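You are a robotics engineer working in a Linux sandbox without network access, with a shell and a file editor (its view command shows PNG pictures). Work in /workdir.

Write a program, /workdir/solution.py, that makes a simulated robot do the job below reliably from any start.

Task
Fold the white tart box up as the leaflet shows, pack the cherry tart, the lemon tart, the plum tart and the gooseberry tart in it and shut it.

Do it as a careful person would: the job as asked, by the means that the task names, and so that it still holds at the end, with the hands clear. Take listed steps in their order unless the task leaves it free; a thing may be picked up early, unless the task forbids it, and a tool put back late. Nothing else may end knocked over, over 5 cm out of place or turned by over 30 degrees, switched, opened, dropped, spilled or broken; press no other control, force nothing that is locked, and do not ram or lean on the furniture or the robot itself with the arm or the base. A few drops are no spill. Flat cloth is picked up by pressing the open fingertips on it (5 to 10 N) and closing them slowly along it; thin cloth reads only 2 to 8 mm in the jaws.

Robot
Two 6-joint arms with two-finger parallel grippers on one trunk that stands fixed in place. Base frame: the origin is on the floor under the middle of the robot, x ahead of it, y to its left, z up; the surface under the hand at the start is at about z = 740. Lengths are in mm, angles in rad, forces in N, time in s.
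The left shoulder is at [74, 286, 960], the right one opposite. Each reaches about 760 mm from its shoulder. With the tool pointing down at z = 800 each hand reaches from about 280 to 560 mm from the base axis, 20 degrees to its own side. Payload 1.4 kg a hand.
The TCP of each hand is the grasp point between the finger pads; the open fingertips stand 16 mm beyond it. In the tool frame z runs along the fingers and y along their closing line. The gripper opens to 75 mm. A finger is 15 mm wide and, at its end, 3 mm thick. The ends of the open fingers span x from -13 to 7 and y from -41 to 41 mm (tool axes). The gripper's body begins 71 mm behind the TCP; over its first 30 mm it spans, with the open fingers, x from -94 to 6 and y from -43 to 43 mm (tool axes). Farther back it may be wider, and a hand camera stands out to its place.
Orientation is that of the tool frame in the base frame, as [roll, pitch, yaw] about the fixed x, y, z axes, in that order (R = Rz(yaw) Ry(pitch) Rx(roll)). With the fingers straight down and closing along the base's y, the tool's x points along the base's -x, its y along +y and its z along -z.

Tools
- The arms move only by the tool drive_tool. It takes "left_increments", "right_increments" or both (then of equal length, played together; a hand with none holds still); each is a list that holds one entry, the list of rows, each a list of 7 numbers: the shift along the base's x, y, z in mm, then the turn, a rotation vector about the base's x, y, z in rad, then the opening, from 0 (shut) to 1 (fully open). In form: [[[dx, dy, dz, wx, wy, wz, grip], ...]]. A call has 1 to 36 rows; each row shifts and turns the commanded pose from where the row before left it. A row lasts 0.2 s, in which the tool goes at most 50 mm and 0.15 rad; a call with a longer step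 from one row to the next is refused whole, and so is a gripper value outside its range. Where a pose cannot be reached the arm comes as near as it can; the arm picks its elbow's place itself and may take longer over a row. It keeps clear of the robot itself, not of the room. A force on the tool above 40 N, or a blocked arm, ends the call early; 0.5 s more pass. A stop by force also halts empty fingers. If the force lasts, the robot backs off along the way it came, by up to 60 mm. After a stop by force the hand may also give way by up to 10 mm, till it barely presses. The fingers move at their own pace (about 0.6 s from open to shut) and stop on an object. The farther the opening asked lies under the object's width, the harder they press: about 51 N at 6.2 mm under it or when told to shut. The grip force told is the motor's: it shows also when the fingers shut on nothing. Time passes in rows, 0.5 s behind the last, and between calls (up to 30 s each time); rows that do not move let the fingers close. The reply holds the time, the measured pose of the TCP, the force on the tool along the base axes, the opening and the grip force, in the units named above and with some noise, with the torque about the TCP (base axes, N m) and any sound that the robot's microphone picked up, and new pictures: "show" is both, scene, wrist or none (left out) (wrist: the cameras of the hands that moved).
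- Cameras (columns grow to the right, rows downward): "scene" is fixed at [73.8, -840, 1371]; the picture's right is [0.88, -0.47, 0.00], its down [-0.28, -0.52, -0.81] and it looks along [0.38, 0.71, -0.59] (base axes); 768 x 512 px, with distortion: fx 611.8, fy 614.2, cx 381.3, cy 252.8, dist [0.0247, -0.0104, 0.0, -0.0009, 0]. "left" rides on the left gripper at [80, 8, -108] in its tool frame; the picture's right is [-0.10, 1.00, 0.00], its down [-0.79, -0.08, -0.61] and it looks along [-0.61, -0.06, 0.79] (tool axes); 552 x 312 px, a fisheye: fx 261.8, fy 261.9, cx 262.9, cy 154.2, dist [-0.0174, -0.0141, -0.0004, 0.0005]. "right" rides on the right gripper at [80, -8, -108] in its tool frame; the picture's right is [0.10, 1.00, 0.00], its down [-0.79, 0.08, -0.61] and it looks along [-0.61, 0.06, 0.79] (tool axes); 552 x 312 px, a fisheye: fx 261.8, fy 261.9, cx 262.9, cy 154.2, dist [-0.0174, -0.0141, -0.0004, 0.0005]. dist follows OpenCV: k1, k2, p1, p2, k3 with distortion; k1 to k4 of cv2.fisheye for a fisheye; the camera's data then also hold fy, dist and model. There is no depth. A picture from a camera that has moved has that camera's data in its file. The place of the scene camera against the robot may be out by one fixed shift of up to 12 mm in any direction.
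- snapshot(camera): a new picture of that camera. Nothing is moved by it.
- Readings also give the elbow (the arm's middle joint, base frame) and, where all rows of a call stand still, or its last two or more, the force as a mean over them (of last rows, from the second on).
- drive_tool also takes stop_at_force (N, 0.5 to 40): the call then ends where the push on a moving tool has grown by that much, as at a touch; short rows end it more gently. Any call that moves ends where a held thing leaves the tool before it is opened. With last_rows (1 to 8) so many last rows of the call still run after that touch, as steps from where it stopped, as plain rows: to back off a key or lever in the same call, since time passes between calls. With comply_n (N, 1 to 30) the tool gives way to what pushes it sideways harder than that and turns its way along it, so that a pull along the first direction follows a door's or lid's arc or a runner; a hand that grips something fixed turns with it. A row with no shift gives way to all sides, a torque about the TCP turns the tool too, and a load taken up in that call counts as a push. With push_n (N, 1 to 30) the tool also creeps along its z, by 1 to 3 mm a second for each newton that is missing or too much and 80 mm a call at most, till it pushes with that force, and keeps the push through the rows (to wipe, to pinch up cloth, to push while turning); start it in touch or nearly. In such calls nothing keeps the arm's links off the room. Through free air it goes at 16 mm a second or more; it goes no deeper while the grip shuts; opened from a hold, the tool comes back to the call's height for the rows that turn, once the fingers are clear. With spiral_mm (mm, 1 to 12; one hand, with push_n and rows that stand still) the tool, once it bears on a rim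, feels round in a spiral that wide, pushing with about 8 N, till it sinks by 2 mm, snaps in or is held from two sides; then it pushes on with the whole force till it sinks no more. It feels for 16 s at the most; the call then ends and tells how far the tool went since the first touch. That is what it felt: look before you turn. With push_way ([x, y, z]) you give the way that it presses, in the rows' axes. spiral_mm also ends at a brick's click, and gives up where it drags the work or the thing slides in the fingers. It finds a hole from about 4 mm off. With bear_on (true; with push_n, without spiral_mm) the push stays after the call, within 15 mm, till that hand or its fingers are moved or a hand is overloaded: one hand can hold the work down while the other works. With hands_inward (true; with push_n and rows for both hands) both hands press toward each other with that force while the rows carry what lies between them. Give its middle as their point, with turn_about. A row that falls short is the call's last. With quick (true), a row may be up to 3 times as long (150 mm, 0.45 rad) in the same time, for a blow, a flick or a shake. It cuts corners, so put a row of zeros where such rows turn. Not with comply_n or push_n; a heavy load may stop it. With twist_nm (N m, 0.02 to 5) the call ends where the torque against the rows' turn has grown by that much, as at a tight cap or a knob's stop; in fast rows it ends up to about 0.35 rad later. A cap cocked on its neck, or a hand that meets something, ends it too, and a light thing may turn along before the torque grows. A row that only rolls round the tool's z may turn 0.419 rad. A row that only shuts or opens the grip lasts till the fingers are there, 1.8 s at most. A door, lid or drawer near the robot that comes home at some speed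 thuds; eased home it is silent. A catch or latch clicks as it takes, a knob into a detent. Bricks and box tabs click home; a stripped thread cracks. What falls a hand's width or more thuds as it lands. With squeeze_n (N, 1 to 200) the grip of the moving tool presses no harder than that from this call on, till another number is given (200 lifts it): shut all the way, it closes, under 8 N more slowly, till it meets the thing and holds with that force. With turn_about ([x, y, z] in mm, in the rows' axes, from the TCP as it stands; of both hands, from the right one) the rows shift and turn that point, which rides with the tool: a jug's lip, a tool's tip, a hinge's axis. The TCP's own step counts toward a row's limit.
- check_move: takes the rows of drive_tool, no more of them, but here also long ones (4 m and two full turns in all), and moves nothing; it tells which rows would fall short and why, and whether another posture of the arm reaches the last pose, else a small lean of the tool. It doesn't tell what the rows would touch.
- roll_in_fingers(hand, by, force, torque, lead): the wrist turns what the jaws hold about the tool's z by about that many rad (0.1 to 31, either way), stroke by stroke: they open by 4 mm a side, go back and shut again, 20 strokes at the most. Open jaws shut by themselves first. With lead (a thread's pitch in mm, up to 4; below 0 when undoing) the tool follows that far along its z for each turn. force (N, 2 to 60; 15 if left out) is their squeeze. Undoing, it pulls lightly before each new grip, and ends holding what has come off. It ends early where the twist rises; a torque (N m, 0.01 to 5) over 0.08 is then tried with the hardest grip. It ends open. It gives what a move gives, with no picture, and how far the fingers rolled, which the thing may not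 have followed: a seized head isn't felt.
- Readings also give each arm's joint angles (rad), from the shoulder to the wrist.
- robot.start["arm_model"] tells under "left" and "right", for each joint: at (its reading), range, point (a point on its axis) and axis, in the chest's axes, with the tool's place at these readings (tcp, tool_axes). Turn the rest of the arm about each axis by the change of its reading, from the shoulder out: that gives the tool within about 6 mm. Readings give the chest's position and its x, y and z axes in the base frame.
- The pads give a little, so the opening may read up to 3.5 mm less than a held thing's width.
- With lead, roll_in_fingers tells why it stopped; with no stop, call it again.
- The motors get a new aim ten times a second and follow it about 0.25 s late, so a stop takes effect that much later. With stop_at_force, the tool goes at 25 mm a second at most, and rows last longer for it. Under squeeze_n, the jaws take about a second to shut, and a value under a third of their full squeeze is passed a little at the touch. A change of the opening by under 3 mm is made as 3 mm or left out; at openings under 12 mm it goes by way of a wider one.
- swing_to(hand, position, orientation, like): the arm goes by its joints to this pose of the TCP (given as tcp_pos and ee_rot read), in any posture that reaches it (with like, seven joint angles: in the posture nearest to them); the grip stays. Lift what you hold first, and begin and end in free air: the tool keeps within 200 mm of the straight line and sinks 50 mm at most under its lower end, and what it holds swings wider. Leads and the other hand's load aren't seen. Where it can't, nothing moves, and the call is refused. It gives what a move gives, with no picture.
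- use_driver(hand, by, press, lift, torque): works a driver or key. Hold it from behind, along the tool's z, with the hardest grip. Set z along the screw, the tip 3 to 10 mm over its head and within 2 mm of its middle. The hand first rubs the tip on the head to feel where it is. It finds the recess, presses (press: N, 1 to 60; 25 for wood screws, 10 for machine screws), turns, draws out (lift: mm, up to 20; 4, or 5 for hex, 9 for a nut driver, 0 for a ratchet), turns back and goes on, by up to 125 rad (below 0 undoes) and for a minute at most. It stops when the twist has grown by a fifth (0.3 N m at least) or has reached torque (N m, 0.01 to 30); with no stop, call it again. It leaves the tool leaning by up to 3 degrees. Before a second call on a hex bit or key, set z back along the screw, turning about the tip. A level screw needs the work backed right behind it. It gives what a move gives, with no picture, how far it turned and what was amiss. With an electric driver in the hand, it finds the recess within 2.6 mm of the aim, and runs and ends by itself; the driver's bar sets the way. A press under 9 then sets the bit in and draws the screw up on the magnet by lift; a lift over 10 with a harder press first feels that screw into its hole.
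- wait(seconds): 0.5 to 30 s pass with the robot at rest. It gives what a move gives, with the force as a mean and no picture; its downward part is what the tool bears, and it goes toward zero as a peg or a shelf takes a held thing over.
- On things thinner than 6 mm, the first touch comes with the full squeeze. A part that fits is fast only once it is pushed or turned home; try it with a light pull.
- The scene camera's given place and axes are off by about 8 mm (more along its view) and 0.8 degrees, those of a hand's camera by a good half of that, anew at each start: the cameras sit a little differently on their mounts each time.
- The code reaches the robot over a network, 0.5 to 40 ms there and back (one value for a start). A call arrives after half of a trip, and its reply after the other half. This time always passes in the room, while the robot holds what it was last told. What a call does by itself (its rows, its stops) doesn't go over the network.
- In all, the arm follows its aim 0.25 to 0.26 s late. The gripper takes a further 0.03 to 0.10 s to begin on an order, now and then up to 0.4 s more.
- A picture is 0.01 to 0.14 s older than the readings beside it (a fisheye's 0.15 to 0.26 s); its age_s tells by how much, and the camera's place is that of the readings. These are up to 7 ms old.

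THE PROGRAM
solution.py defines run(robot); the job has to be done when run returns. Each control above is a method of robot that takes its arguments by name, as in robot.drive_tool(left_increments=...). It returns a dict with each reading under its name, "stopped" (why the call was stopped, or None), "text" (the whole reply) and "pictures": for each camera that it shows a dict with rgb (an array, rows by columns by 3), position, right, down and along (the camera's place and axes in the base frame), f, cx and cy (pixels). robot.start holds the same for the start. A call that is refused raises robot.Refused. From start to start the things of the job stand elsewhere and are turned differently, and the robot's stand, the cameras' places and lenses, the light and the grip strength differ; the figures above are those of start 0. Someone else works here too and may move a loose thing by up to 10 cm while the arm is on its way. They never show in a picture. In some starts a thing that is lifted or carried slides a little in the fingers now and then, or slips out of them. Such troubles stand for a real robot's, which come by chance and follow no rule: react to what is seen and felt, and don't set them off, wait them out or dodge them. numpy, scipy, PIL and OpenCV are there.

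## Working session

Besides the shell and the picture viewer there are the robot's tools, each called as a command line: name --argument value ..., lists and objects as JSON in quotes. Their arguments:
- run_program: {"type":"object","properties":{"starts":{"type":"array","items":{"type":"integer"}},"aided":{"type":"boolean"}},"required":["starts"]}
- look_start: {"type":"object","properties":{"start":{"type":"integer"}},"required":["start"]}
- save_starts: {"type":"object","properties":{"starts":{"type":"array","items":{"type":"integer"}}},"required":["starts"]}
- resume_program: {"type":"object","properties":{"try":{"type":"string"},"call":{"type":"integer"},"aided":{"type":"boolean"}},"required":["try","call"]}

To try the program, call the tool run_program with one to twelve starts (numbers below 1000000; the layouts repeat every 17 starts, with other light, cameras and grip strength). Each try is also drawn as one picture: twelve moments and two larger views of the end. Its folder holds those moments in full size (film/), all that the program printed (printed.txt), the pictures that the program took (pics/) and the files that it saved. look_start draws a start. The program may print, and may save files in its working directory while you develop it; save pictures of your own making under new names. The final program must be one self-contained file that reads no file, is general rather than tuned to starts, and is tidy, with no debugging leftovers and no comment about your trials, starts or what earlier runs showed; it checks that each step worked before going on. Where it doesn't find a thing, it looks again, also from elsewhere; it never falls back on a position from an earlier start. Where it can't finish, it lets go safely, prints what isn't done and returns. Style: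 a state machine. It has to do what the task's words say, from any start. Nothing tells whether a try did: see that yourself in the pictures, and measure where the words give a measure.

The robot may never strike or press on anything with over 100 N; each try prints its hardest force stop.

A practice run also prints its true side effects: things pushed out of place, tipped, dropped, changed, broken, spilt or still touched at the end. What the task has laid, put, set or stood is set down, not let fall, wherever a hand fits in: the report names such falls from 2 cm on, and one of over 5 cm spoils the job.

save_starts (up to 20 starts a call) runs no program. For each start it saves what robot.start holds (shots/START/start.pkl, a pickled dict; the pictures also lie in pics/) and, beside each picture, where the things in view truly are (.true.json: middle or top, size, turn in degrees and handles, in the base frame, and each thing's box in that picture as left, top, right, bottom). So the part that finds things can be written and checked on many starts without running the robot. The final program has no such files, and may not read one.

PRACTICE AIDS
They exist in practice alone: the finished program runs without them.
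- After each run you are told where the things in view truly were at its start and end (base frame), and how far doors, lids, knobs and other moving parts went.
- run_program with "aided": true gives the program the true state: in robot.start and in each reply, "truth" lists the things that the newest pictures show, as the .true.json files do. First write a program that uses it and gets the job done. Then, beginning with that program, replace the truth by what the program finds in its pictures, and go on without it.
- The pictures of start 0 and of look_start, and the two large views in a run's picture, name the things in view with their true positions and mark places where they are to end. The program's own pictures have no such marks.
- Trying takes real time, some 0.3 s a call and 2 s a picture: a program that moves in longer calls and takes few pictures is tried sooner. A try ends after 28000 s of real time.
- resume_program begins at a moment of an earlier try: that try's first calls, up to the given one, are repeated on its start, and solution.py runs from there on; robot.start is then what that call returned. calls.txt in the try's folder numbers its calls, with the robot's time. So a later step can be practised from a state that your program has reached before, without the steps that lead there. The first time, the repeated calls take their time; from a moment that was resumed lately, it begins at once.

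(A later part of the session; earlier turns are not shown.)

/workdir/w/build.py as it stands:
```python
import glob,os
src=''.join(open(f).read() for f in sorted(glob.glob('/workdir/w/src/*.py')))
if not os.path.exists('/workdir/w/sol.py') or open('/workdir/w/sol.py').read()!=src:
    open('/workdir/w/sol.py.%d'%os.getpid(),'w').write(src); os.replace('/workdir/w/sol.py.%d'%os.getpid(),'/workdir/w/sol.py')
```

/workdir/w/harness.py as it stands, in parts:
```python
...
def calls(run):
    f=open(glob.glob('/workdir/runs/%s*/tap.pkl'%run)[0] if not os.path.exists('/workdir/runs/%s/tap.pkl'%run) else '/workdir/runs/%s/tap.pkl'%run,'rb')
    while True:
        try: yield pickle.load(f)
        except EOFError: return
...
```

```bash
cd /workdir/w; cat src/f_steps.py
```

```text
# ---------------------------------------------------------------- the steps

TART_SQUEEZE = 4
LOCKED = {'front': (90, 2), 'rim': (81, 2), 'inner': (99, 2), 'near side': (89, 2), 'far side': (89, 2),
          'near front ear': (90, 2), 'far front ear': (90, 2)}
SPRUNG = [{'front': (front, 6), 'rim': (rim, 3), 'inner': (inner, 6)}
          for front in (18, 34, 52) for rim, inner in ((3, 33), (5, 58), (36, 72))]


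class Folder(Worker):
    """The steps of the job. Each makes one attempt, and tells whether the step is seen to be done."""

    def __init__(self, robot):
        super().__init__(robot)
        self.goal = None
        self.bite, self.bitten, self.topped_up = None, Counter(), Counter()
        self.presses = 0
        self.grasp_pitch = 0

    def find_things(self):
        box = self.box
        self.survey(200, 44)
        for hand, v in (('right', -150), ('left', 20)):
            self.park(other(hand))
            for yaw, height in ((25, 110), (-15, 60)):
                way = Way(box.at(-30, v, height), box.R @ ori(yaw * self.arms[hand].side, 10), OPEN)
                self.go({hand: self.above(hand, way, height)})
                box.see_carton(hand, self.view(hand))
        self.find_tarts(chart=True)
        nearest = np.clip(self.table.edge + 88, 369, 416)
        self.goal = min((vec(nearest + x, y, TABLE) for x in range(0, 34, 11) for y in range(-25, 36, 15)), key=self.drawback)
        return True

    def sweep(self, goal):
        """The carton's edges on its way to a place, where it stands square to the robot."""
        box = self.box
        return np.array([box.moved(k * (goal - box.origin), -k * box.yaw).marks() for k in np.linspace(0, 1, 12)])

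    def in_the_way(self, goal):
        sweep = self.sweep(goal)
        away = lambda foot: np.linalg.norm(sweep - foot, axis=2).min(1) - TART_RADIUS
        return [name for name, foot in self.table.tarts.items()
                if not self.in_carton(foot) and (away(foot)[-1] < 30 or away(foot)[2:].min() < 8)]

    def drawback(self, goal):
        """What speaks against working at a place: the arms' reach, the leaflet and the tarts."""
        return (abs(goal[0] - 380) / 15 + max(0, goal[0] - 402) / 5 + abs(goal[1] - 5) / 30 + len(self.in_the_way(goal))
                + max(0, 50 - self.table.from_leaflet(self.sweep(goal)[-1]).min()) / 8)

    def misplaced(self):
        off = np.linalg.norm((self.goal - self.box.origin)[:2]) + 2.5 * abs(self.box.yaw)
        return off > (8 if self.cramped else 42) or bool(self.cramped and self.in_the_way(self.goal))

    def move_carton(self):
        """Sets aside a tart that is in the way or, once none is, slides the carton to its place."""
        box = self.box
        for name in self.in_the_way(self.goal)[:1]:
            return self.move_tart(name, self.asides)
        plan = self.choose(carries(box, self.goal))
        hand = plan.hand
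        self.park(other(hand))
        self.go({hand: plan.hover})
        self.look(hand)
        plan = Carry(box, self.goal, *plan.variant)
        self.follow({hand: [plan.hover, blend(plan.near, plan.hover, 0.6)]})
        self.settle({hand: plan.near})
        self.follow({hand: plan.take + plan.work}, step=10, twist=0.04, squeeze_n=28)
        self.settle({hand: plan.work[-1]})
        self.follow({hand: plan.leave}, step=15, squeeze_n=200)
        box.origin, box.R = self.goal + (box.origin[2] - TABLE) * Z, turn(Z, -box.yaw) @ box.R
        box.loosen(shift=8, yaw=4, folds=1)
        self.cramped = False
        self.look(hand)

    def crease(self, names, wanted):
        """Bites a panel over, unless it already stands up by itself.

        A bite that gains nothing gives way to another, and a panel that stays just short is let be in the end.
        """
        box, plan = self.box, self.bite
        plan = Bite(box, plan.name, *plan.variant) if plan and plan.name in names else None
        fresh = lambda plan: self.bitten[plan.attempt] < 3
        if not plan or self.room(plan) < 12 or not fresh(plan):
            plan = self.choose(filter(fresh, group) for group in bites(box, [plan.name] if plan else names))
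        self.bite, name, hand = plan, plan.name, plan.hand
        self.park(other(hand))
        self.go({hand: plan.hover})
        self.look(hand)
        start = reach_and_bend(box, name)[1]
        if start > wanted - 2 * self.topped_up[name, wanted]:
            return True
        plan = Bite(box, name, *plan.variant)
        if self.room(plan) < 0:
            return False
        self.bitten[plan.attempt] += 1
        self.topped_up[name, wanted] += start > wanted - 8
        self.follow({hand: [plan.hover]})
        self.settle({hand: plan.near})
        bent = self.follow({hand: plan.land}, step=8) and self.follow({hand: plan.work}, step=8, squeeze_n=plan.squeeze)
        if bent and (plan.reached > 120 or name == 'rim'):
            self.robot.wait(seconds=25)
        if not (bent and self.follow({hand: plan.leave}, step=10, squeeze_n=200)):
            self.back_off({hand: plan.leave[-1]})
        box.loosen(shift=5, yaw=2, folds=0.5)
        rest = max(start, rest_angle(plan.reached))
        if name == 'rim':
            box.expect('rim', 0.1 * rest, 3)
            box.expect('inner', 0.9 * rest, 8, (-3, 0.9 * rest + 18))
        else:
            box.expect(name, rest, 10, (max(start - 6, 0), rest + 18))
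        return False

    def raise_side(self, name):
        return self.box[name] > 78 and not self.box.ranges or self.crease([name], 78)

    @contextlib.contextmanager
    def team_up(self, helpers, groups):
        """One hand presses the carton down, and the other comes to where its work begins."""
        box, (hold, plan) = self.box, self.choose_pair(helpers, groups)
        self.park(plan.hand)
        self.go({hold.hand: hold.hover})
        self.look(hold.hand)
        hold, stood = type(hold)(box, *hold.variant), {name: box[name] for name in hold.touched}
        self.follow({hold.hand: [hold.hover, blend(hold.near, hold.hover, 0.55)]})
        self.settle({hold.hand: hold.near})
        self.follow({hold.hand: hold.take}, step=6, twist=0.05, squeeze_n=28)
        for name in stood:
            box.expect(name, 90, 2)
        try:
            self.go({plan.hand: plan.hover})
            yield hold, plan
        finally:
            self.follow({hold.hand: hold.leave}, step=15, squeeze_n=200)
            box.loosen(shift=3, yaw=1.5, folds=1)
            for name, angle in stood.items():
                box.expect(name, angle, 3)

    def fold_ear(self, name):
        box = self.box
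        if box[name] > 80 and not box.ranges:
            return True
        places = {'left': (40, 112, 170), 'right': (-40, -120, -230)}
        with self.team_up(lambda hand: holds(box, hand, places[hand]), ear_twists(box, name)) as (_, plan):
            hand = plan.hand
            self.look(hand)
            plan = EarTwist(box, name, *plan.variant)
            self.follow({hand: [plan.hover, plan.near._replace(at=plan.near.at + 30 * Z)]})
            self.settle({hand: plan.near})
            self.follow({hand: plan.take + plan.work}, step=10, squeeze_n=28)
            self.robot.wait(seconds=20)
            self.follow({hand: plan.leave}, step=12, squeeze_n=200)
        box.expect(name, 85, 10, (0, 110))
        self.look(hand)
        self.topped_up[name] += 1
        return box[name] > 83 - 3 * self.topped_up[name]

    def lift(self, wall, places):
        """Raises a wall by a panel that hangs on it, and holds it there till its crease has set."""
        box = self.box
        with self.team_up(lambda hand: holds(box, hand, places, 15), lifts(box, wall)) as (_, plan):
            hand = plan.hand
            self.look(hand)
            plan = Lift(box, wall, *plan.variant)
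            self.follow({hand: [plan.hover, blend(plan.near, plan.hover, 0.55)]})
            self.settle({hand: plan.near})
            self.follow({hand: plan.take + plan.work}, step=10, squeeze_n=28)
            self.robot.wait(seconds=15)
            self.follow({hand: plan.leave}, step=12, squeeze_n=200)
        return plan

    def raise_front(self):
        box = self.box
        if box['front'] < 20:
            rest, inner = self.lift('front', (-30, -50)).rest, box['inner']
            box.guesses = [{'front': (front, 4), 'rim': (box['rim'], 2), 'inner': (bent, 6)} for front, bent in (
                (rest, min(inner, 0.4 * inner + 32)), (rest / 2, inner), (box['front'], inner))]
            self.view_front()
        return box['front'] >= 20

    def view_front(self):
        """Looks at the front wall from outside and above, where its three folds can be told apart."""
        box = self.box
        self.park('right')
        self.go({'left': self.above('left', Way(box.at(-50, 185, 0), box.R @ turn(X, -42) @ ori(0, -5), OPEN), 100)})
        self.look('left')

    def crease_back(self):
        box = self.box
        if box['back'] < 10:
            plan = self.lift('back', (20, 35))
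            wing = plan.variant[0]
            box.expect('back', plan.rest, 8, (0, 48))
            box.expect(wing, box[wing], 8, (box[wing] - 24, box[wing] + 9))
            self.look(plan.hand)
        return box['back'] >= 10

    def lock_front(self):
        """The side that leans out more is held upright, which gives the front wall a firm stop."""
        box = self.box
        if self.locked():
            return True
        sides = [name for name in SIDES if box[name] < min(box[side] for side in SIDES) + 1.5]
        with self.team_up(lambda hand: braces(box, sides, hand), wall_rolls(box)) as (brace, plan):
            hand = plan.hand
            self.look(hand)
            plan = WallRoll(box, *plan.variant)
            if not (self.roll_wall(plan) and self.follow({brace.hand: [brace.ease]}) and self.press_tabs(plan)):
                self.back_off({hand: plan.leave[-1]})
        if self.clicks > 1:
            box.guesses = [LOCKED]
            self.look(hand)
        else:
            box.guesses = [LOCKED] + SPRUNG
            self.view_front()
        return self.locked()

    def locked(self):
        """The front wall stands by itself, and its tabs have clicked or will go no deeper."""
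        return self.box['front'] > 80 and (self.clicks > 1 or self.presses > 2)

    def roll_wall(self, plan):
        """Rolls the inner wall down and pinches it, again and again until the hand has sunk right over the wall."""
        hand = plan.hand
        if plan.stand:
            self.clicks = self.presses = 0
        self.follow({hand: [plan.hover._replace(opening=45)] * 2})
        self.settle({hand: plan.near})
        going = self.push_along(hand, plan.stand, 12, squeeze_n=28)
        for first in (0, 1, 1, 1):
            going = going and self.push_along(hand, plan.roll[first:], 18) and self.insist({hand: plan.pinch}, step=8, squeeze_n=28)
            if self.arms[hand].shortfall(plan.pinch[0])[0][2] > -9:
                break
        return going

    def press_tabs(self, plan):
        """Presses on the rim while the jaws ease their hold on the walls, until both tabs have clicked."""
        hand = plan.hand
        self.presses += 1
        going = self.insist({hand: plan.tilt}, step=8, twist=0.06)
        for way in plan.press:
            if going and self.clicks < 2:
                going = self.insist({hand: [way] * 5})
        return going and self.insist({hand: plan.tilt[:1]}) and self.insist({hand: plan.leave}, step=12, squeeze_n=200)

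    def raise_lid(self):
        box = self.box
        if box['back'] > 34:
            return True
        leaning = lambda hand: [hold for hold in holds(box, hand, (45,), 15) if abs(hold.variant[4]) > 20]
        with self.team_up(leaning, lid_pushes(box, False)) as (_, plan):
            plan = LidPush(box, False, *plan.variant)
            self.follow({plan.hand: [plan.hover, plan.near] + plan.work + [plan.home]}, step=12)
            self.robot.wait(seconds=25)
            self.follow({plan.hand: plan.leave}, step=15)
        box.guesses = [{'back': (back, 7), 'lid': (15, 8)} for back in (44, 54, 32, 18)]
        self.park(plan.hand)
        self.view_inside()
        return box['back'] > 34

    def view_inside(self):
        self.park('right')
        self.go({'left': self.above('left', Way(self.box.at(10, 30, 0), self.box.R @ ori(-60, 0), OPEN), 135)})
        self.count_packed('left', self.look('left'))

    def asides(self, name, arm, pitch):
        """Ways to set a tart down on bare table, off the carton's path and apart from the other tarts."""
        foot, spots = self.table.tarts[name], self.table.free_spots(50)[::7]
        others = [at for key, at in self.table.tarts.items() if key != name] + [arm.root]
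        spots = spots[(cdist(spots, self.sweep(self.goal)[:, ::4].reshape(-1, 3)).min(1) > TART_RADIUS + 55)
                      & (cdist(spots, others).min(1) > 105)]
        reach = np.linalg.norm((spots - arm.root)[:, :2], axis=1)
        cost = np.linalg.norm(spots - foot, axis=1) + 2 * np.maximum(np.abs(reach - 400 - 1.5 * pitch) - 50, 0)
        return [plan for spot in spots[np.argsort(cost)[:30:6]] for plan in grasps(spot, name, arm, pitch, OPEN, (0,))]

    def slots(self, name, arm, pitch):
        """Ways to set a tart down in a slot that no other tart is in."""
        others = [foot for key, foot in self.table.feet().items() if key != name] + [arm.root]
        feet = [foot for foot in map(self.box.at, SLOTS) if cdist([foot], others).min() > 2 * TART_RADIUS + 1]
        return [plan for foot in feet for plan in boxed_grasps(self.box, foot, name, arm, pitch)]

    def tart_moves(self, name, places):
        """Pairs of a grasp and a way to set the tart down, with the hand as upright as its reach allows.

        A tart that takes a very slanted hand is only brought nearer.
        """
        foot = self.table.tarts[name]
        arm = self.arms['left' if foot[1] > self.box.origin[1] else 'right']
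        for pitch in (5, 18, -12, 30, 40, 50, 58):
            takes = self.ranked(boxed_grasps(self.box, foot, name, arm, pitch) if self.in_carton(foot)
                                else grasps(foot, name, arm, pitch, OPEN))
            puts = self.ranked((places if pitch < 45 else self.asides)(name, arm, pitch)) if takes else []
            yield [(min(takes[0][0], room), (takes[0][1], put)) for room, put in puts[:1]]

    def move_tart(self, name, places):
        take, put = self.accept(self.tart_moves(name, places), 14)
        hand, arm, tarts = take.hand, self.arms[take.hand], self.table.tarts
        self.park(other(hand))
        self.go({hand: take.hover})
        if self.spot_tart(hand, name) > 25:
            return
        take = Grasp(tarts[name], *take.variant)
        self.settle({hand: take.near})
        if take.variant[3] < 35 and self.spot_tart(hand, name) > 12:
            return
        take = Grasp(tarts[name], *take.variant)
        self.follow({hand: [take.near]})
        self.settle({hand: take.down})
        arm.holding, self.grasp_pitch = name, take.variant[3]
        self.follow({hand: [take.down] * 12}, squeeze_n=TART_SQUEEZE)
        del tarts[name]
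        self.follow({hand: [take.near]}, step=12)
        self.check_grip(arm)
        self.set_down(put)

    def check_grip(self, arm):
        if not 36 < arm.opening < 60:
            arm.holding = None
            self.follow({arm.name: [arm.here()._replace(opening=OPEN)] * 4}, squeeze_n=200)
            raise Upset

    def set_down(self, put):
        box, name, hand, arm = self.box, put.tart, put.hand, self.arms[put.hand]
        boxed, spot = self.in_carton(put.foot), (put.foot - box.origin) @ box.R
        self.park(other(hand))
        self.carry(hand, put.hover)
        self.check_grip(arm)
        view = self.look(hand) if boxed else self.view(hand)
        put = Grasp(box.at(spot) if boxed else put.foot, *put.variant, self.grip_point(hand, view))
        self.follow({hand: [put.hover]})
        self.settle({hand: put.near})
        self.check_grip(arm)
        self.settle({hand: put.down._replace(at=put.down.at + 6 * Z)})
        self.follow({hand: [put.down] * 3}, step=3)
        if np.linalg.norm(arm.shortfall(put.down)[0]) > 12:
            raise Upset
        arm.holding = None
        self.follow({hand: [put.down] * 4})
        self.follow({hand: [put.near, put.hover]}, step=15, squeeze_n=200)
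        self.table.tarts[name] = put.foot
        if boxed:
            self.view_inside()
        else:
            self.spot_tart(hand, name)

    def grip_point(self, hand, view):
        """Where the middle of the held tart's top is in the tool's frame."""
        arm = self.arms[hand]
        tcp, R = arm.forward(arm.true_joints())[:2]
        foot, score = self.table.match(hand, view, arm.holding, tcp + R @ GRIP - TART_HEIGHT * Z, 24)
        slid = (foot + TART_HEIGHT * Z - tcp) @ R - GRIP
        return GRIP + unit(slid) * max(0, np.linalg.norm(slid) - 4) * (score > 0.5)

    def pack(self):
        """Packs one more tart: first one that stands askew in the carton, then the farthest."""
        tarts = self.table.tarts
        if tarts:
            reach = lambda foot: min(np.linalg.norm(foot - arm.root) for arm in self.arms.values())
            self.move_tart(max(tarts, key=lambda name: (self.in_carton(tarts[name]), reach(tarts[name]))), self.slots)
        return len(self.table.packed) == len(FILLINGS)

    def shut(self):
        box = self.box
        if box['lid'] > 74:
            return True
        stop, push = self.choose_pair(lambda hand: stops(box, hand), lid_pushes(box, True))
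        tuck = self.choose(tucks(box))
        self.go({stop.hand: stop.hover})
        self.look(stop.hand)
        stop, push, tuck = Stop(box, *stop.variant), LidPush(box, True, *push.variant), Tuck(box, *tuck.variant)
        self.follow({stop.hand: [stop.hover, stop.near]})
        self.settle({stop.hand: stop.press})
        self.go({push.hand: push.hover})
        self.follow({push.hand: [push.near] + push.work[:4]}, step=12)
        self.push_along(push.hand, push.work[4:] + [push.home], 7)
        self.follow({stop.hand: stop.leave}, step=20)
        self.swing({tuck.hand: tuck.hover._replace(at=tuck.hover.at + 50 * box.R @ Y)})
        self.follow({tuck.hand: [tuck.hover]})
        self.settle({tuck.hand: tuck.near})
        for way in tuck.work:
            backing = box.R @ Y * max(0, -way.force @ box.R @ Y - 1)
            self.follow({tuck.hand: [way], push.hand: [push.home._replace(force=backing)]}, step=6)
        self.follow({push.hand: push.leave}, step=15)
        self.follow({tuck.hand: tuck.leave}, step=12)
        self.follow({h: [self.above(h, a.here(), 230)] for h, a in self.arms.items()})
        box.loosen(shift=6, yaw=2, folds=1)
        box.guesses = [{'back': (87, 2), 'lid': (83, 4), 'flap': (93, 3)}] + [
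            {'back': (back, 7), 'lid': (lid, 7), 'flap': (62, 7)} for back, lid in ((50, 30), (50, 45), (62, 45), (75, 60))]
        self.park(push.hand)
        self.go({tuck.hand: self.lookout(tuck.hand, *box.at(0, 70, 0)[:2], -30, 5)})
        self.look(tuck.hand)
        return box['lid'] > 74

    def press_lid(self):
        box = self.box
        plan = self.choose(lid_presses(box))
        self.go({plan.hand: plan.hover})
        self.look(plan.hand)
        if box['back'] + box['lid'] > 177:
            return True
        plan = LidPress(box, *plan.variant)
        self.follow({plan.hand: [plan.hover, plan.near]})
        self.push_along(plan.hand, plan.work, 12)
        self.robot.wait(seconds=25)
        self.follow({plan.hand: plan.leave}, step=12)
        box.loosen(shift=2, yaw=1)
        box.guesses = [{'back': (88, 1.5), 'lid': (lid, 3), 'flap': (180 - lid, 3)} for lid in (84, 89, 94)]
        return False


# ---------------------------------------------------------------- the state machine

# The main line of states: what each is to do, the step with its arguments, and how often it may be tried.
STATES = [('find the things', Folder.find_things, (), 2),
          ('raise a side', Folder.crease, (SIDES, 50), 18),
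          *[('raise the ' + name, Folder.raise_side, (name,), 18) for name in SIDES],
          *[('fold in the ' + name, Folder.fold_ear, (name,), 6) for name in EARS],
          ('crease the inner wall', Folder.crease, (['rim'], 58), 18),
          ('raise the front wall', Folder.raise_front, (), 6),
          ('lock the front wall', Folder.lock_front, (), 6),
          *[('fold the ' + name, Folder.crease, ([name], 83), 18) for name in WINGS],
          ('fold the flap', Folder.crease, (['flap'], 45), 18),
          ('crease the back wall', Folder.crease_back, (), 6),
          ('raise the lid', Folder.raise_lid, (), 5),
          ('pack the tarts', Folder.pack, (), 24),
          ('shut the lid', Folder.shut, (), 6),
          ('press the lid home', Folder.press_lid, (), 6)]
DETOURS = {'find the carton again': 30, 'put the tart down': 8, 'find the tarts': 9, 'bring the carton within reach': 20}


class Job(Folder):
    """Goes through STATES in their order, by way of a detour whenever the carton or a tart is out of place."""

    def __init__(self, robot):
        super().__init__(robot)
        self.stage = 0
        self.tries = Counter()

    def next_state(self):
        carrying = [arm for arm in self.arms.values() if arm.holding]
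        if self.stage and not self.carton_seen:
            return 'find the carton again', Job.survey, (140, 28)
        if carrying:
            return 'put the tart down', Job.put_down, (carrying[0],)
        if self.stage and len(self.table.feet()) < len(FILLINGS):
            return 'find the tarts', Job.seek_tarts, ()
        if 1 < self.stage < len(STATES) - 1 and not self.box.ranges and self.misplaced():
            return 'bring the carton within reach', Job.move_carton, ()
        return STATES[self.stage][:3]

    def seek_tarts(self):
        if self.box['back'] > 34:
            self.view_inside()
        if len(self.table.feet()) < len(FILLINGS):
            self.find_tarts()

    def put_down(self, arm, anywhere=False):
        """Sets down a tart that is still in the hand: in the carton if that can be done, or else on the table."""
        pitch = self.grasp_pitch
        self.table.tarts[arm.holding] = arm.tcp * (1, 1, 0) + TABLE * Z
        groups = [self.slots, self.asides][anywhere or self.box['back'] < 34 or self.tries['put the tart down'] > 3:]
        put = self.choose(places(arm.holding, arm, pitch) for places in groups)
        del self.table.tarts[arm.holding]
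        self.set_down(put)

    def advance(self):
        name, step, arguments = self.next_state()
        self.tries[name] += 1
        if self.tries[name] > DETOURS.get(name, STATES[self.stage][3]):
            raise Trouble('could not ' + name)
        try:
            if step(self, *arguments) and name not in DETOURS:
                self.stage, self.cramped = self.stage + 1, False
        except Upset:
            self.withdraw()
        self.unmoved &= step is Job.survey

    def work(self):
        try:
            while self.stage < len(STATES):
                self.advance()
            print('The box is folded, packed and shut.')
        except (Trouble, self.robot.Refused) as trouble:
            print('Stopped: %s. Not done: %s.' % (trouble, ', '.join(state[0] for state in STATES[self.stage:])))
        self.withdraw()
        for hand, arm in self.arms.items():
            with contextlib.suppress(Upset):
                if arm.holding:
                    self.put_down(arm, anywhere=True)
            self.park(hand)


def run(robot):
    Job(robot).work()
```

```bash
cd /workdir/w; cat src/b_table.py; cat harness.py; cat devrun.py; cat lg.py x11.py ov.py
```

```text
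# ---------------------------------------------------------------- the table and the tarts

# Tints are the logarithms of red over green and of green over blue. These are taken from the table's wood.
PASTRY = vec(0.01, 0.2)
FILLINGS = {'cherry': vec(1.2, -0.3), 'lemon': vec(-0.15, 1.0), 'plum': vec(0.45, -0.75), 'gooseberry': vec(-0.43, 0.72)}
TART_RADIUS, TART_HEIGHT, FILLING_HEIGHT = 26.5, 20.0, 17.5
CELL = 6.0


def grid(xs, ys, z):
    return np.dstack([*np.meshgrid(xs, ys, indexing='ij'), np.full((len(xs), len(ys)), z)])


def ring(inner, outer, step):
    side = np.arange(-round(30 / step), round(30 / step) + 1) * step
    r = np.hypot(side, side[:, None])
    weight = np.clip((np.minimum(r - inner, outer - r)) / step + 0.5, 0, 1)
    return np.float32(weight / weight.sum())


class Table:
    """What the cameras have shown of the table: bare wood, white things beside the carton, and the tarts' feet."""

    def __init__(self, box):
        self.box = box
        self.cells = grid(np.arange(170, 830, CELL), np.arange(-660, 661, CELL), TABLE)
        self.bare, self.white = np.zeros((2, *self.cells.shape[:2]), bool)
        self.jumps, self.pairs = np.zeros((2, len(self.cells) - 2))
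        self.edge = self.cells[0, 0, 0]
        self.wood = {}
        self.tarts, self.packed = {}, {}

    def in_slots(self):
        return {name: self.box.at(spot) for name, spot in self.packed.items()}

    def feet(self):
        """The feet of all tarts whose place is known, loose or packed."""
        return {**self.tarts, **self.in_slots()}

    def tint(self, hand, view):
        if hand not in self.wood:
            self.wood[hand] = np.median(view.tint[(view.card < 0.05) & (view.hidden == 0)], 0)
        return view.tint - self.wood[hand]

    def pixels(self, hand, view, spots):
        axes, eye = self.box.camera(hand)
        return view.project((spots - eye) @ axes)

    def chart(self, hand, view):
        pixels, tint = self.pixels(hand, view, self.cells), self.tint(hand, view)
        clear = view.sample(view.hidden, pixels, 1) < 0.1
        red, yellow = (view.sample(cv2.blur(tint[..., k], (3, 3)), pixels) for k in (0, 1))
        carton = np.zeros(clear.shape, np.uint8)
        for outline in self.box.outlines():
            cv2.fillConvexPoly(carton, np.int32((outline - self.cells[0, 0])[:, 1::-1] / CELL + 0.5), 1)
        clear &= cv2.dilate(carton, np.ones((7, 7))) == 0
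        wood = clear & (np.abs(red - 0.8 * yellow) < 0.2) & (red + yellow > -0.4)
        self.bare |= wood
        self.white |= cv2.morphologyEx(np.uint8(clear & (view.sample(view.card, pixels) > 0.7)),
                                       cv2.MORPH_OPEN, np.ones((3, 3))) > 0
        self.trace_edge(wood[2:] & clear[:-2], np.hypot(red[2:] - red[:-2], yellow[2:] - yellow[:-2]) > 0.1)

    def trace_edge(self, pairs, jumps):
        """The table's near edge is the line across it along which the tint jumps from that of wood to another."""
        self.pairs += pairs.sum(1)
        self.jumps += (pairs & jumps).sum(1)
        x = self.cells[1:-1, 0, 0]
        share = self.jumps / (self.pairs + 60) * (x < 360)
        self.edge = x[share.argmax() if share.max() > 0.45 else 0]

    def from_leaflet(self, spots):
        """How far spots are from the leaflet, which leans back from its foot."""
        foot = self.white & ~self.bare & (self.cells[..., 0] > 450) & (np.abs(self.cells[..., 1]) < 450)
        away = cv2.distanceTransform(np.uint8(~foot), cv2.DIST_L2, 5) * CELL
        below = (spots - self.cells[0, 0]) @ np.array([[0, 1], [1, 0], [0, -0.4]]) / CELL
        return View.sample(away, below.reshape(1, -1, 2), 500).reshape(spots.shape[:-1])

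    def free_spots(self, margin):
        bare = cv2.morphologyEx(np.uint8(self.bare), cv2.MORPH_CLOSE, np.ones((11, 11))) & ~self.white
        bare[self.cells[..., 0] <= self.edge] = 0
        return self.cells[cv2.distanceTransform(np.pad(bare, 1), cv2.DIST_L2, 5)[1:-1, 1:-1] * CELL > margin]

    def match(self, hand, view, name, around, reach):
        """The foot of the best likeness of a tart within reach of a place and at its height, and how good it is."""
        step = 1.5 if reach < 200 else 2.5
        side = np.arange(-reach - 30, reach + 31, step)
        spots = grid(around[0] + side, around[1] + side, around[2] + FILLING_HEIGHT)
        pixels, tint = self.pixels(hand, view, spots), self.tint(hand, view) - PASTRY
        colour = FILLINGS[name] - PASTRY
        along, aside = (tint @ (c / (colour @ colour)) for c in (colour, colour[::-1] * (1, -1)))
        nearest = tint @ unit(colour) >= np.max([tint @ unit(c - PASTRY) for c in FILLINGS.values()], 0)
        filling = view.sample(nearest * np.clip((along - 1.2 * np.abs(aside) - 0.15) / 0.45, 0, 1), pixels)
        pastry = view.sample((np.abs(tint[..., 0]) < 0.25) & (tint[..., 1] > -0.3), pixels)
        mean = lambda image, *radii: cv2.filter2D(image, -1, ring(*radii, step), borderType=cv2.BORDER_CONSTANT)
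        score = ((mean(filling, 11, 20) - mean(filling, 20.5, 29) - 0.3 * mean(filling, -9, 4))
                 * (2 * mean(pastry, 21.5, 25)).clip(0, 1))
        best = np.unravel_index(np.argmax(score), score.shape)
        return spots[best] - FILLING_HEIGHT * Z, score[best]
import sys,os,pickle,time,copy,glob,traceback
sys.path.insert(0,'/workdir/w'); exec(open('/workdir/w/build.py').read())
import sol
from sol import *
np.set_printoptions(suppress=True,precision=1,linewidth=220)
SH={'right side':'near side','left side':'far side','right front ear':'near front ear','left front ear':'far front ear','right back ear':'near back ear','left back ear':'far back ear','front wall':'front','wall top':'rim','inner wall':'inner','back wall':'back','lid':'lid','right lid wing':'near wing','left lid wing':'far wing','lid flap':'flap'}
AB={n:''.join(w[0] for w in n.split()).upper() if ' ' in n else n[:2] for n in PANELS}
LOG=[None]
def log(*a,**k):
    if LOG[0]: print(*a,**k,file=LOG[0],flush=True)
    else: print(*a,**k)
class Tap:
    mute=()
    def __init__(s,robot,n=0):
        s.robot=robot; s.start=robot.start; s.Refused=robot.Refused; s.n=n; s.T={}; s.fresh=set(); s.fake=type(robot).__name__=='Fake'; s.t=0
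        s.f=open('tap.pkl','wb'); s.note('start',{},robot.start)
        if not s.fake: LOG[0]=open('log.txt','w')
    def note(s,name,k,r):
        if r.get('truth'): s.fresh=set()
        for t in r.get('truth') or []:
            n=t['name'].replace('white tart box','').strip() or 'box'; n=SH.get(n,n); s.T[n]=t; s.fresh.add(n)
        pickle.dump((s.n,name,k,{a:b for a,b in r.items() if a!='pictures'}),s.f); s.f.flush(); s.r=r; s.t=r.get('t',s.t)
        ex=[l for l in r.get('text','').split('\n') if l and not l.startswith(('t:','left_','right_','chest','left joints','right joints','pictures','stops so far','stopped in'))]
        if name=='drive_tool' and (ex or r.get('stopped')): log('    #%d >>'%s.n,r.get('stopped') or '',' | '.join(ex)[:200])
    def __getattr__(s,name):
        f=getattr(s.robot,name)
        def call(**k):
            s.n+=1; r=f(**k); s.note(name,k,r); return r
        return call
    def true(s,box=None,tol=0):
        b=s.T.get('box'); o=''
        if b:
            y=(b['yaw'])%360-180; c=np.array(b['centre'][:2])-turn(Z,y)[:2,1]*1.8
            o='(%.0f %.0f y%d%s)'%(*c,y,' tilt%d'%b['tilt'] if b['tilt'] else '')
        if box is not None: o+=' d(%+.0f %+.0f %+.1f)'%(*(box.origin[:2]-c),box.yaw-y) if b else ' est(%.0f %.0f %.1f)'%(*box.origin[:2],box.yaw)
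        last=s.__dict__.setdefault('shown',{})
        for n in list(PANELS)[1:]:
            t=s.T[n]['now'] if n in s.fresh else None; e=box[n] if box is not None else t or 0
            if abs(e-last.get(n,(0,0))[0])>3 or t is not None and (abs(t-last.get(n,(0,0))[1])>3 or abs(t-e)>5) or tol<0 and abs(e)>2:
                o+=' %s=%s'%(AB[n],'?' if t is None else '%.0f'%t)+('/%.0f'%e if box is not None else '')+('!' if t is not None and abs(t-e)>7 else ''); last[n]=e,e if t is None else t
        return o
    def peek(s,box=None,tag=''):
        s.snapshot(camera='scene'); log('    #%d %s'%(s.n,tag),s.true(box))
def save(job,tap):
    if tap.fake: return
    job.robot=None; pickle.dump(job,open('ck_%d.pkl'%tap.n,'wb')); job.robot=tap
def ck(run,n): return pickle.load(open(glob.glob('/workdir/runs/%s*/ck_%d.pkl'%(run,n))[0],'rb'))
def load(run,n,robot):
    job=ck(run,n); job.robot=Tap(robot,n); job.box.tap=None
    if job.robot.fake: robot.adopt(job)
    TAP[0]=job.robot; return job
def fresh(robot):
    TAP[0]=Tap(robot); return Job(TAP[0])
TAP=[None]
def calls(run):
    f=open(glob.glob('/workdir/runs/%s*/tap.pkl'%run)[0] if not os.path.exists('/workdir/runs/%s/tap.pkl'%run) else '/workdir/runs/%s/tap.pkl'%run,'rb')
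    while True:
        try: yield pickle.load(f)
        except EOFError: return
def wrap(cls,name):
    def deco(f):
        old=getattr(cls,name); setattr(cls,name,lambda s,*a,**k:f(old,s,*a,**k))
    return deco
@wrap(Rig,'view')
def _(old,j,hand):
    v=old(j,hand); t=j.robot
    if not t.fake: pickle.dump((t.n,hand,j.box,t.r['pictures'][hand],dict(t.T),set(t.fresh)),open('look_%d.pkl'%t.n,'wb'))
    return v
SHARES=[]
@wrap(Tracker,'trial')
def _(old,b,*a):
    r=old(b,*a); SHARES.append(r[0]); return r
@wrap(Tracker,'see_carton')
def _(old,b,hand,view,*a):
    SHARES.clear(); r=old(b,hand,view,*a)
    if TAP[0]: log('    #%d %s %s%s'%(TAP[0].n,hand[0],'q' if r else 'FAIL','/'.join('%.2f'%x for x in SHARES)),TAP[0].true(b))
    return r
@wrap(Worker,'accept')
def _(old,j,options,enough):
    seen=[]
    def spy():
        for g in options: g=list(g); seen.extend(g); yield g
    try: r=old(j,spy(),enough)
    except Upset: log('    NO PLAN'); raise
    fmt=lambda p:'%s%s'%(getattr(p,'name',''),tuple(round(x) if isinstance(x,float) else x for x in p.variant))
    log('    room %.0f'%max(x[0] for x in seen),*[fmt(p).replace("'","").replace(', ',',') for p in (r if isinstance(r,tuple) else [r])]); return r
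def tarts(j):
    T=j.robot.T; o=''
    for n,f in j.table.feet().items():
        t=T.get(n+' tart'); o+=' %s%s'%(n[0].upper() if n in j.table.packed else n[0],'(%.0f %.0f)'%tuple(f[:2]))
        if t and n+' tart' in j.robot.fresh:
            o+='d(%+.0f %+.0f)'%tuple(f[:2]-t['centre'][:2])+(' tilt%d'%t['tilt'] if t['tilt'] else '')
            if j.in_carton(f) and 'box' in T: o+='in(%.0f %.0f z%.0f)'%tuple((vec(*t['centre'])-T['box']['centre'])@turn(Z,T['box']['yaw']-180)+(0,1.8,0))
    return o
for nm in ('find_tarts','spot_tart','count_packed'):
    @wrap(Worker,nm)
    def _(old,j,*a,nm=nm,**k):
        try: return old(j,*a,**k)
        finally: log('    #%d %s'%(j.robot.n,nm),tarts(j))
@wrap(Folder,'grip_point')
def _(old,j,hand,view):
    r=old(j,hand,view); log('    grip',r,'w%.1f'%j.arms[hand].opening); return r
STOP=[99]
@wrap(Job,'advance')
def _(old,j):
    if j.stage>=STOP[0]: raise Trouble('dev stop')
    save(j,j.robot); log('#%d t%.0f %s'%(j.robot.n,j.robot.t,j.next_state()[0]))
    if j.stage==1 and not j.tries['raise a side']: log('    goal',j.goal,'edge',j.table.edge,'in way',j.in_the_way(j.goal))
    old(j)
@wrap(Worker,'withdraw')
def _(old,j):
    e=sys.exc_info()
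    if e[0]: log('    UPSET in',' < '.join(f.name for f in traceback.extract_tb(e[2])[::-1][:4]))
    old(j)
def finish(j):
    t=j.robot; save(j,t)
    if not t.fake:
        j.park('right'); j.go({'left':j.lookout('left',*j.box.at(0,70,0)[:2],-30,5)}); t.snapshot(camera='left'); log('END #%d t%.0f'%(t.n,t.t),t.true(j.box,-1)); j.park('left')
def start_no(): return int(os.getcwd().split('start')[-1])
def angles(t,cams=('left',),tag=''):
    for c in cams: t.snapshot(camera=c)
    log('    #%d %s'%(t.n,tag),' '.join('%s=%.0f'%(AB[n],t.T[n]['now']) for n in ('front','rim','inner','near side','far side','near front ear','far front ear') if n in t.fresh))
import sys; sys.path.insert(0,'/workdir/w')
from harness import *
def run(robot):
    j=fresh(robot); j.work(); finish(j)
import sys,glob,re,itertools
AB={'find the things':'find','raise a side':'S1','raise the far side':'FS','raise the near side':'NS','crease the inner wall':'in','raise the front wall':'fr','lock the front wall':'lock','fold the far wing':'FW','fold the near wing':'NW','fold the flap':'fl','crease the back wall':'ba','raise the lid':'lid','pack the tarts':'pack','shut the lid':'shut','press the lid home':'press','bring the carton within reach':'MOVE','find the carton again':'REFIND','put the tart down':'PUT','find the tarts':'TARTS'}
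verbose='-v' in sys.argv
for a in [a for a in sys.argv[1:] if a[0]!='-']:
  for d in sorted(glob.glob('/workdir/runs/%s*'%a.replace('s','_start')) if 's' not in a else glob.glob('/workdir/runs/'+a.replace('s','_start')),key=lambda d:int(d.split('start')[1])):
    L=open(d+'/log.txt').read().split('\n'); st=[]; odd=[]; cur=''; q=[]
    for l in L:
        m=re.match(r'#(\d+) t(\d+) (.*)',l)
        if m: cur=AB.get(m[3],'ear'); st.append((cur,m[1])); continue
        m=re.search(r' q([\d./]+)',l)
        if m: q.append(max(map(float,m[1].split('/'))))
        if re.search(r'FAIL|UPSET|NO PLAN|\d!|>>|tilt',l) and 'click' not in l and not l.startswith('END'):
            l=re.sub(r'; the commanded pose is now the measured one|stopped in |\(hand on something outside\)','',l.strip()); l=re.sub(r'\(-?\d+ -?\d+ y-?\d+\) ','',l); odd.append('   [%s] %s'%(cur,l[:130]))
    g=[(k,list(v)) for k,v in itertools.groupby(st,key=lambda x:x[0])]
    print(d.split('/')[-1],' '.join('%s%s'%(k,'*%d'%len(v) if len(v)>1 else '') for k,v in g)[:420],'minq',min(q or [0]))
    lim=40 if verbose else 6
    print('\n'.join(odd[:lim]+(['   ... %d more'%(len(odd)-lim)] if len(odd)>lim else []))) if odd else 0
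    cp=[l for l in L if 'count_packed' in l][-1:]
    if cp: print('   ',re.findall(r'([A-Za-z])\([^)]*\)d\([^)]*\)in(\([^)]*\))',cp[0]))
    try: print('   ',open(d+'/printed.txt').read().strip()[-300:].split('Not done')[0][-200:])
    except: pass
from harness import *
a=sys.argv[1:]; last=None
for n,name,k,r in calls(a[0].replace('s','_start')):
    if int(a[1])<=n<=int(a[2]) and 't' in r:
        T={t['name'].replace('white tart box','').strip() or 'box':t for t in r.get('truth') or []}; T={SH.get(k_,k_):t for k_,t in T.items()}
        b=T.get('box'); f=lambda v:','.join('%.0f'%x for x in v)
        hs=[h for h in HANDS if h+'_increments' in k]
        st=(b and '%s y%.0f%s'%(f(b['centre'][:2]),b['yaw']%360-180,' t%d'%b['tilt'] if b['tilt'] else ''),' '.join('%s=%.0f'%(AB[x],T[x]['now']) if x in AB else '%s%s'%(x[0],f(T[x]['centre'])) for x in [y.replace('_',' ') for y in a[3:]] if x in T))
        print(n,*['%s%d %s w%.0f F%s'%(h[0],len(k[h+'_increments'][0]),f(r[h+'_tcp_pos']),r[h+'_opening'],f(r[h+'_force'])) for h in hs] or [name],*(st if st!=last else ()),r.get('heard') or '',(r.get('stopped') or '')[11:60]); last=st
"""ov.py run:n ... -> m.png overlay of the fit"""
from harness import *
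import cv2
def getlook(run,n):
    f=glob.glob('/workdir/runs/%s/look_%s.pkl'%(run,n))[0]
    n,hand,box,pic,T,fresh=pickle.load(open(f,'rb'))
    return hand,box,View(pic,box.screens(hand,[])),T,fresh
def overlay(hand,box,view,k=1.5):
    box.see_carton(hand,view,0)
    H=box.sensitivity(hand); y,info,e,m=view.fit(*box.local(hand),box.angles,H@box.P@H.T)
    im=view.rgb[:,:,::-1].copy(); im[view.hidden>0.5]=(im[view.hidden>0.5]*0.7+(40,0,0)).astype(np.uint8)
    im=cv2.resize(im,None,fx=k,fy=k,interpolation=cv2.INTER_CUBIC)
    for p,c,g in zip(e.pixel,e.look,m):
        q=tuple(int(x) for x in (p+0.5)*k)
        col=[(0,200,0),(255,0,0),(255,255,0),(255,0,255),(0,200,255)][c]
        if g<0.4: cv2.circle(im,q,3,(0,0,255),1)
        cv2.circle(im,q,1,col,-1)
    cv2.putText(im,' '.join('%.2f'%s for s in SHARES),(4,16),0,0.5,(0,255,0))
    return im
if __name__=='__main__':
    ims=[]
    for a in sys.argv[1:]:
        run,n=a.split(':'); run=run.replace('s','_start'); h,b,v,T,fr=getlook(run,n); im=overlay(h,b,v); cv2.putText(im,a,(4,34),0,0.5,(0,255,0)); ims.append(im)
    if len(ims)%2 and len(ims)>1: ims.append(0*ims[0])
    cv2.imwrite('/workdir/w/m.png',np.vstack([np.hstack(ims[i:i+2]) for i in range(0,len(ims),2)]))
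```

```bash
cd /workdir/w; python lg.py 093s29 | tail -60 | cut -c1-260
```

```text
093_start29 find S1*6 MOVE*3 FS*5 NS ear*4 in*5 MOVE REFIND MOVE fr lock FW*5 NW*4 fl*5 ba lid REFIND lid pack*4 TARTS*10 minq 0.48
   [MOVE] #376 l FAIL0.46 d(-11 -1 -0.3) in=86/79
   [MOVE] #376 l FAIL0.49 d(-1 +1 -0.3) in=86/79
   [MOVE] UPSET in look < move_carton < advance
   [REFIND] #382 l q0.67 d(-7 +4 +0.1) in=86/78!
   [lock] #471 >> row 1 (left hand): the held thing left the tool
   [lock] #483 l q0.82 d(-7 +1 -0.4) fr=89/89 ri=89/81! in=90/99! FS=89/89
   ... 39 more
    [('L', '(-32 25 z12)'), ('P', '(35 -36 z12)'), ('G', '(-36 -41 z12)')]
    Stopped: could not find the tarts. 
```

```bash
cd /workdir/w; awk '/raise the lid/{f=1} f' /workdir/runs/093_start29/log.txt | cut -c1-230 | head -60; grep -n "find_tarts\|spot_tart" /workdir/runs/093_start29/log.txt | head -8 | cut -c1-220
```

```text
#641 t1385 raise the lid
    room 8 (left,45,-70,5,-28,15) (right,5)
    #648 l FAIL0.46 (395 26 y-3) d(-8 -3 +0.8) ri=88/80! in=91/99!
    #648 l FAIL0.49 (395 26 y-3) d(-9 -13 -7.2) ri=88/80! in=91/99!
    UPSET in look < team_up < __enter__ < raise_lid
#649 t1397 find the carton again
    #654 l q0.74 (395 26 y-3) d(-6 +4 +0.6) ri=88/80! in=91/99!
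    #654 r q0.84 (395 26 y-3) d(-8 +1 +0.5) ri=88/78! in=91/99!
#657 t1410 raise the lid
    room 8 (left,45,-70,5,-28,15) (right,5)
    #661 l q0.49 (395 26 y-3) d(-6 +0 +0.3) ri=88/79! in=91/99!
    #680 l q0.64/0.65/0.65/0.64 (395 27 y-3) d(-7 +1 +0.6) ri=89/79! in=91/99! ba=44/43 li=?/16
    #680 count_packed  c(330 310)d(-10 +2) l(540 462)d(-6 +6) p(506 -391)d(-2 -3) g(456 -496)d(-0 -6)
#680 t1476 pack the tarts
    room 20 (lemon,left,109,5,75) (lemon,left,-47,5,64)
    #684 spot_tart  c(330 310)d(-10 +2) p(506 -391)d(-2 -3) g(456 -496)d(-0 -6) l(538 462)d(-8 +6)
    #689 spot_tart  c(330 310)d(-10 +2) p(506 -391)d(-2 -3) g(456 -496)d(-0 -6) l(536 459)d(-10 +3)
    #700 l q0.66 (395 27 y-3) d(-6 +1 +0.5) ri=89/79! in=91/100!
    grip [-2.8 -0.  -0. ] w43.0
    #716 l q0.57 (395 27 y-3) d(-7 +2 +0.6) ri=89/79! in=91/100!
    #716 count_packed  c(330 310)d(-10 +2) p(506 -391)d(-2 -3) g(456 -496)d(-0 -6) L(358 55)d(-6 +1)in(-32 25 z12)
#716 t1522 pack the tarts
    room 20 (plum,right,-12,5,75) (plum,right,133,5,64)
    #723 spot_tart  c(330 310)d(-10 +2) g(456 -496)d(-0 -6) p(507 -388)d(-2 +0) L(358 55)d(-6 +1)in(-32 25 z12)
    #728 spot_tart  c(330 310)d(-10 +2) g(456 -496)d(-0 -6) p(508 -387)d(-2 +1) L(358 55)d(-6 +1)in(-32 25 z12)
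    #741 r q0.62 (395 27 y-3) d(-7 +1 +0.6) ri=89/80!
    grip [-3.  0.  0.] w43.2
    #760 l q0.53 (395 27 y-3) d(-7 +1 +0.6) ri=89/80! in=91/101!
    #760 count_packed  c(330 310)d(-10 +2) g(456 -496)d(-0 -6) L(358 54)d(-6 -0)in(-32 25 z12) P(419 -11)d(-9 +0)in(35 -36 z12)
#760 t1594 pack the tarts
    room 16 (gooseberry,right,-26,5,75) (gooseberry,right,43,5,64)
    #767 spot_tart  c(330 310)d(-10 +2) g(452 -491)d(-4 -1) L(358 54)d(-6 -0)in(-32 25 z12) P(419 -11)d(-9 +0)in(35 -36 z12)
    #772 spot_tart  c(330 310)d(-10 +2) g(455 -492)d(-1 -2) L(358 54)d(-6 -0)in(-32 25 z12) P(419 -11)d(-9 +0)in(35 -36 z12)
    #785 r q0.71 (395 27 y-3) d(-7 +1 +0.7) ri=89/80!
    grip [-3.  0.  0.] w44.1
    #804 l q0.52 (395 27 y-3) d(-7 +1 +0.7) ri=89/80! in=91/101!
    #804 count_packed  c(330 310)d(-10 +2) L(357 54)d(-7 -0)in(-32 25 z12) P(420 -11)d(-8 +0)in(35 -36 z12) G(348 -12)d(-9 -0)in(-36 -41 z12)
#804 t1662 pack the tarts
    room 17 (cherry,left,2,5,75) (cherry,left,-137,5,64)
    #808 spot_tart  c(330 312)d(-10 +4) L(357 54)d(-7 -0)in(-32 25 z12) P(420 -11)d(-8 +0)in(35 -36 z12) G(348 -12)d(-9 -0)in(-36 -41 z12)
    #812 spot_tart  c(331 311)d(-9 +3) L(357 54)d(-7 -0)in(-32 25 z12) P(420 -11)d(-8 +0)in(35 -36 z12) G(348 -12)d(-9 -0)in(-36 -41 z12)
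    #821 >> stopped in row 4 (left hand): the held thing left the tool; the commanded pose is now the measured one 
    UPSET in check_grip < set_down < move_tart < pack
#826 t1693 find the tarts
    #830 l q0.51 (395 27 y-3) d(-8 +1 +0.6) ri=89/80! in=91/101!
    #830 count_packed  L(357 54)d(-7 +0)in(-32 25 z12) P(420 -10)d(-8 +1)in(35 -36 z12) G(350 -10)d(-7 +2)in(-36 -41 z12)
    #868 find_tarts  L(357 54)d(-7 +0)in(-32 25 z12) P(420 -10)d(-8 +1)in(35 -36 z12) G(350 -10)d(-7 +2)in(-36 -41 z12)
#868 t1735 find the tarts
    #872 l q0.50 (395 27 y-3) d(-8 +1 +0.6) ri=89/80! in=91/101!
    #872 count_packed  L(357 54)d(-7 +0)in(-32 25 z12) P(420 -10)d(-8 +1)in(35 -36 z12) G(348 -10)d(-9 +2)in(-36 -41 z12)
    #910 find_tarts  L(357 54)d(-7 +0)in(-32 25 z12) P(420 -10) G(348 -10)d(-9 +2)in(-36 -41 z12)
#910 t1781 find the tarts
    #914 l q0.50 (395 27 y-3) d(-8 +1 +0.6) ri=89/80! in=91/102!
    #914 count_packed  L(357 54)d(-7 +0)in(-32 25 z12) P(420 -10)d(-8 +1)in(35 -36 z12) G(350 -12)d(-7 +0)in(-36 -41 z12)
    #952 find_tarts  L(357 54)d(-7 +0)in(-32 25 z12) P(420 -10)d(-8 +1)in(35 -36 z12) G(350 -12)d(-7 +0)in(-36 -41 z12)
#952 t1828 find the tarts
    #956 l q0.52 (395 27 y-3) d(-8 +1 +0.6) ri=89/80! in=91/102!
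    #956 count_packed  L(357 54)d(-7 +0)in(-32 25 z12) P(420 -10)d(-8 +1)in(35 -36 z12) G(350 -10)d(-7 +2)in(-36 -41 z12)
    #994 find_tarts  L(357 54)d(-7 +0)in(-32 25 z12) P(420 -10)d(-8 +1)in(35 -36 z12) G(350 -10)d(-7 +2)in(-36 -41 z12)
#994 t1872 find the tarts
8:    #50 find_tarts  c(330 310)d(-10 +2) l(540 462)d(-6 +6) p(452 -212)d(-8 -4) g(598 -248)d(-6 -2)
27:    #102 spot_tart  c(330 310)d(-10 +2) l(540 462)d(-6 +6) g(598 -248)d(-6 -2) p(456 -210)d(-5 -2)
28:    #104 spot_tart  c(330 310)d(-10 +2) l(540 462)d(-6 +6) g(598 -248)d(-6 -2) p(456 -208)d(-4 +0)
30:    #128 spot_tart  c(330 310)d(-10 +2) l(540 462)d(-6 +6) g(598 -248)d(-6 -2) p(506 -391)d(-2 -3)
33:    #132 spot_tart  c(330 310)d(-10 +2) l(540 462)d(-6 +6) p(506 -391)d(-2 -3) g(600 -247)d(-4 -1)
34:    #136 spot_tart  c(330 310)d(-10 +2) l(540 462)d(-6 +6) p(506 -391)d(-2 -3) g(600 -246)d(-3 -0)
36:    #160 spot_tart  c(330 310)d(-10 +2) l(540 462)d(-6 +6) p(506 -391)d(-2 -3) g(456 -496)d(-0 -6)
161:    #684 spot_tart  c(330 310)d(-10 +2) p(506 -391)d(-2 -3) g(456 -496)d(-0 -6) l(538 462)d(-8 +6)
```

```bash
cd /workdir/w; python x11.py 093s29 808 832 cherry_tart; python - <<'E'
from harness import *
last=None
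for n,name,k,r in calls('093_start29'):
    for t in r.get('truth') or []:
        if 'cherry' in t['name'] and n>805:
            s=(tuple(round(x) for x in t['centre']),t['tilt'])
            if s!=last: print(n,s,t.get('size')); last=s
E
ls /workdir/runs/093_start29/film | head -20; cat /workdir/runs/093_start29/printed.txt | tail -3
```

```text
809 l3 336,311,798 w75 F-0,-1,0 395,29 y-3 c340,308,750  
810 l1 335,310,796 w75 F-0,0,0  
811 l1 337,310,797 w75 F0,1,-1  
813 l1 337,310,797 w75 F1,-0,0  
814 l2 335,310,762 w75 F-0,-0,1  
815 l1 336,308,760 w75 F-1,0,1  
816 l1 339,309,762 w75 F0,0,-1  
817 l1 337,309,760 w75 F-0,-1,1  
818 l12 335,309,759 w43 F-0,-0,1 395,29 y-3 c339,309,750  
819 l4 336,309,796 w43 F-1,1,-1 395,29 y-3 c340,310,787  
820 l1 336,309,827 w43 F-0,-0,-1 395,29 y-3 c340,310,817  
821 l26 360,287,836 w20 F0,0,0 395,29 y-3 c412,228,750  row 4 (left hand): the held thing left the tool; 
822 l1 357,288,851 w7 F-2,0,-1  
823 l22 431,50,886 w0 F-2,1,-1  
824 l2 431,49,886 w0 F-2,1,0  
825 l4 430,49,886 w75 F-2,1,-1  
826 l1 430,49,886 w75 F-1,1,0 r1 288,-397,978 w75 F-0,0,1  
827 l1 430,49,886 w75 F-2,0,-1  
828 l13 402,51,892 w75 F-2,2,-0  
829 l2 402,51,892 w75 F-2,1,0  
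831 l1 402,51,892 w75 F0,2,-0 r1 288,-397,978 w75 F-0,-0,-0  
832 l15 361,242,954 w75 F2,-1,0 r15 354,-246,1007 w75 F-2,0,-1  
806 ((340, 308, 750), 0) [53.0, 53.0, 20.0]
818 ((339, 309, 750), 0) [53.0, 53.0, 20.0]
819 ((340, 310, 787), 0) [53.0, 53.0, 20.0]
820 ((340, 310, 817), 0) [53.0, 53.0, 20.0]
821 ((412, 228, 750), 180) [53.0, 53.0, 20.0]
00_0s.png
01_51s.png
02_95s.png
03_156s.png
04_277s.png
05_458s.png
06_759s.png
07_990s.png
08_1224s.png
09_1434s.png
10_1772s.png
11_2113s.png
Stopped: could not find the tarts. Not done: pack the tarts, shut the lid, press the lid home.
```

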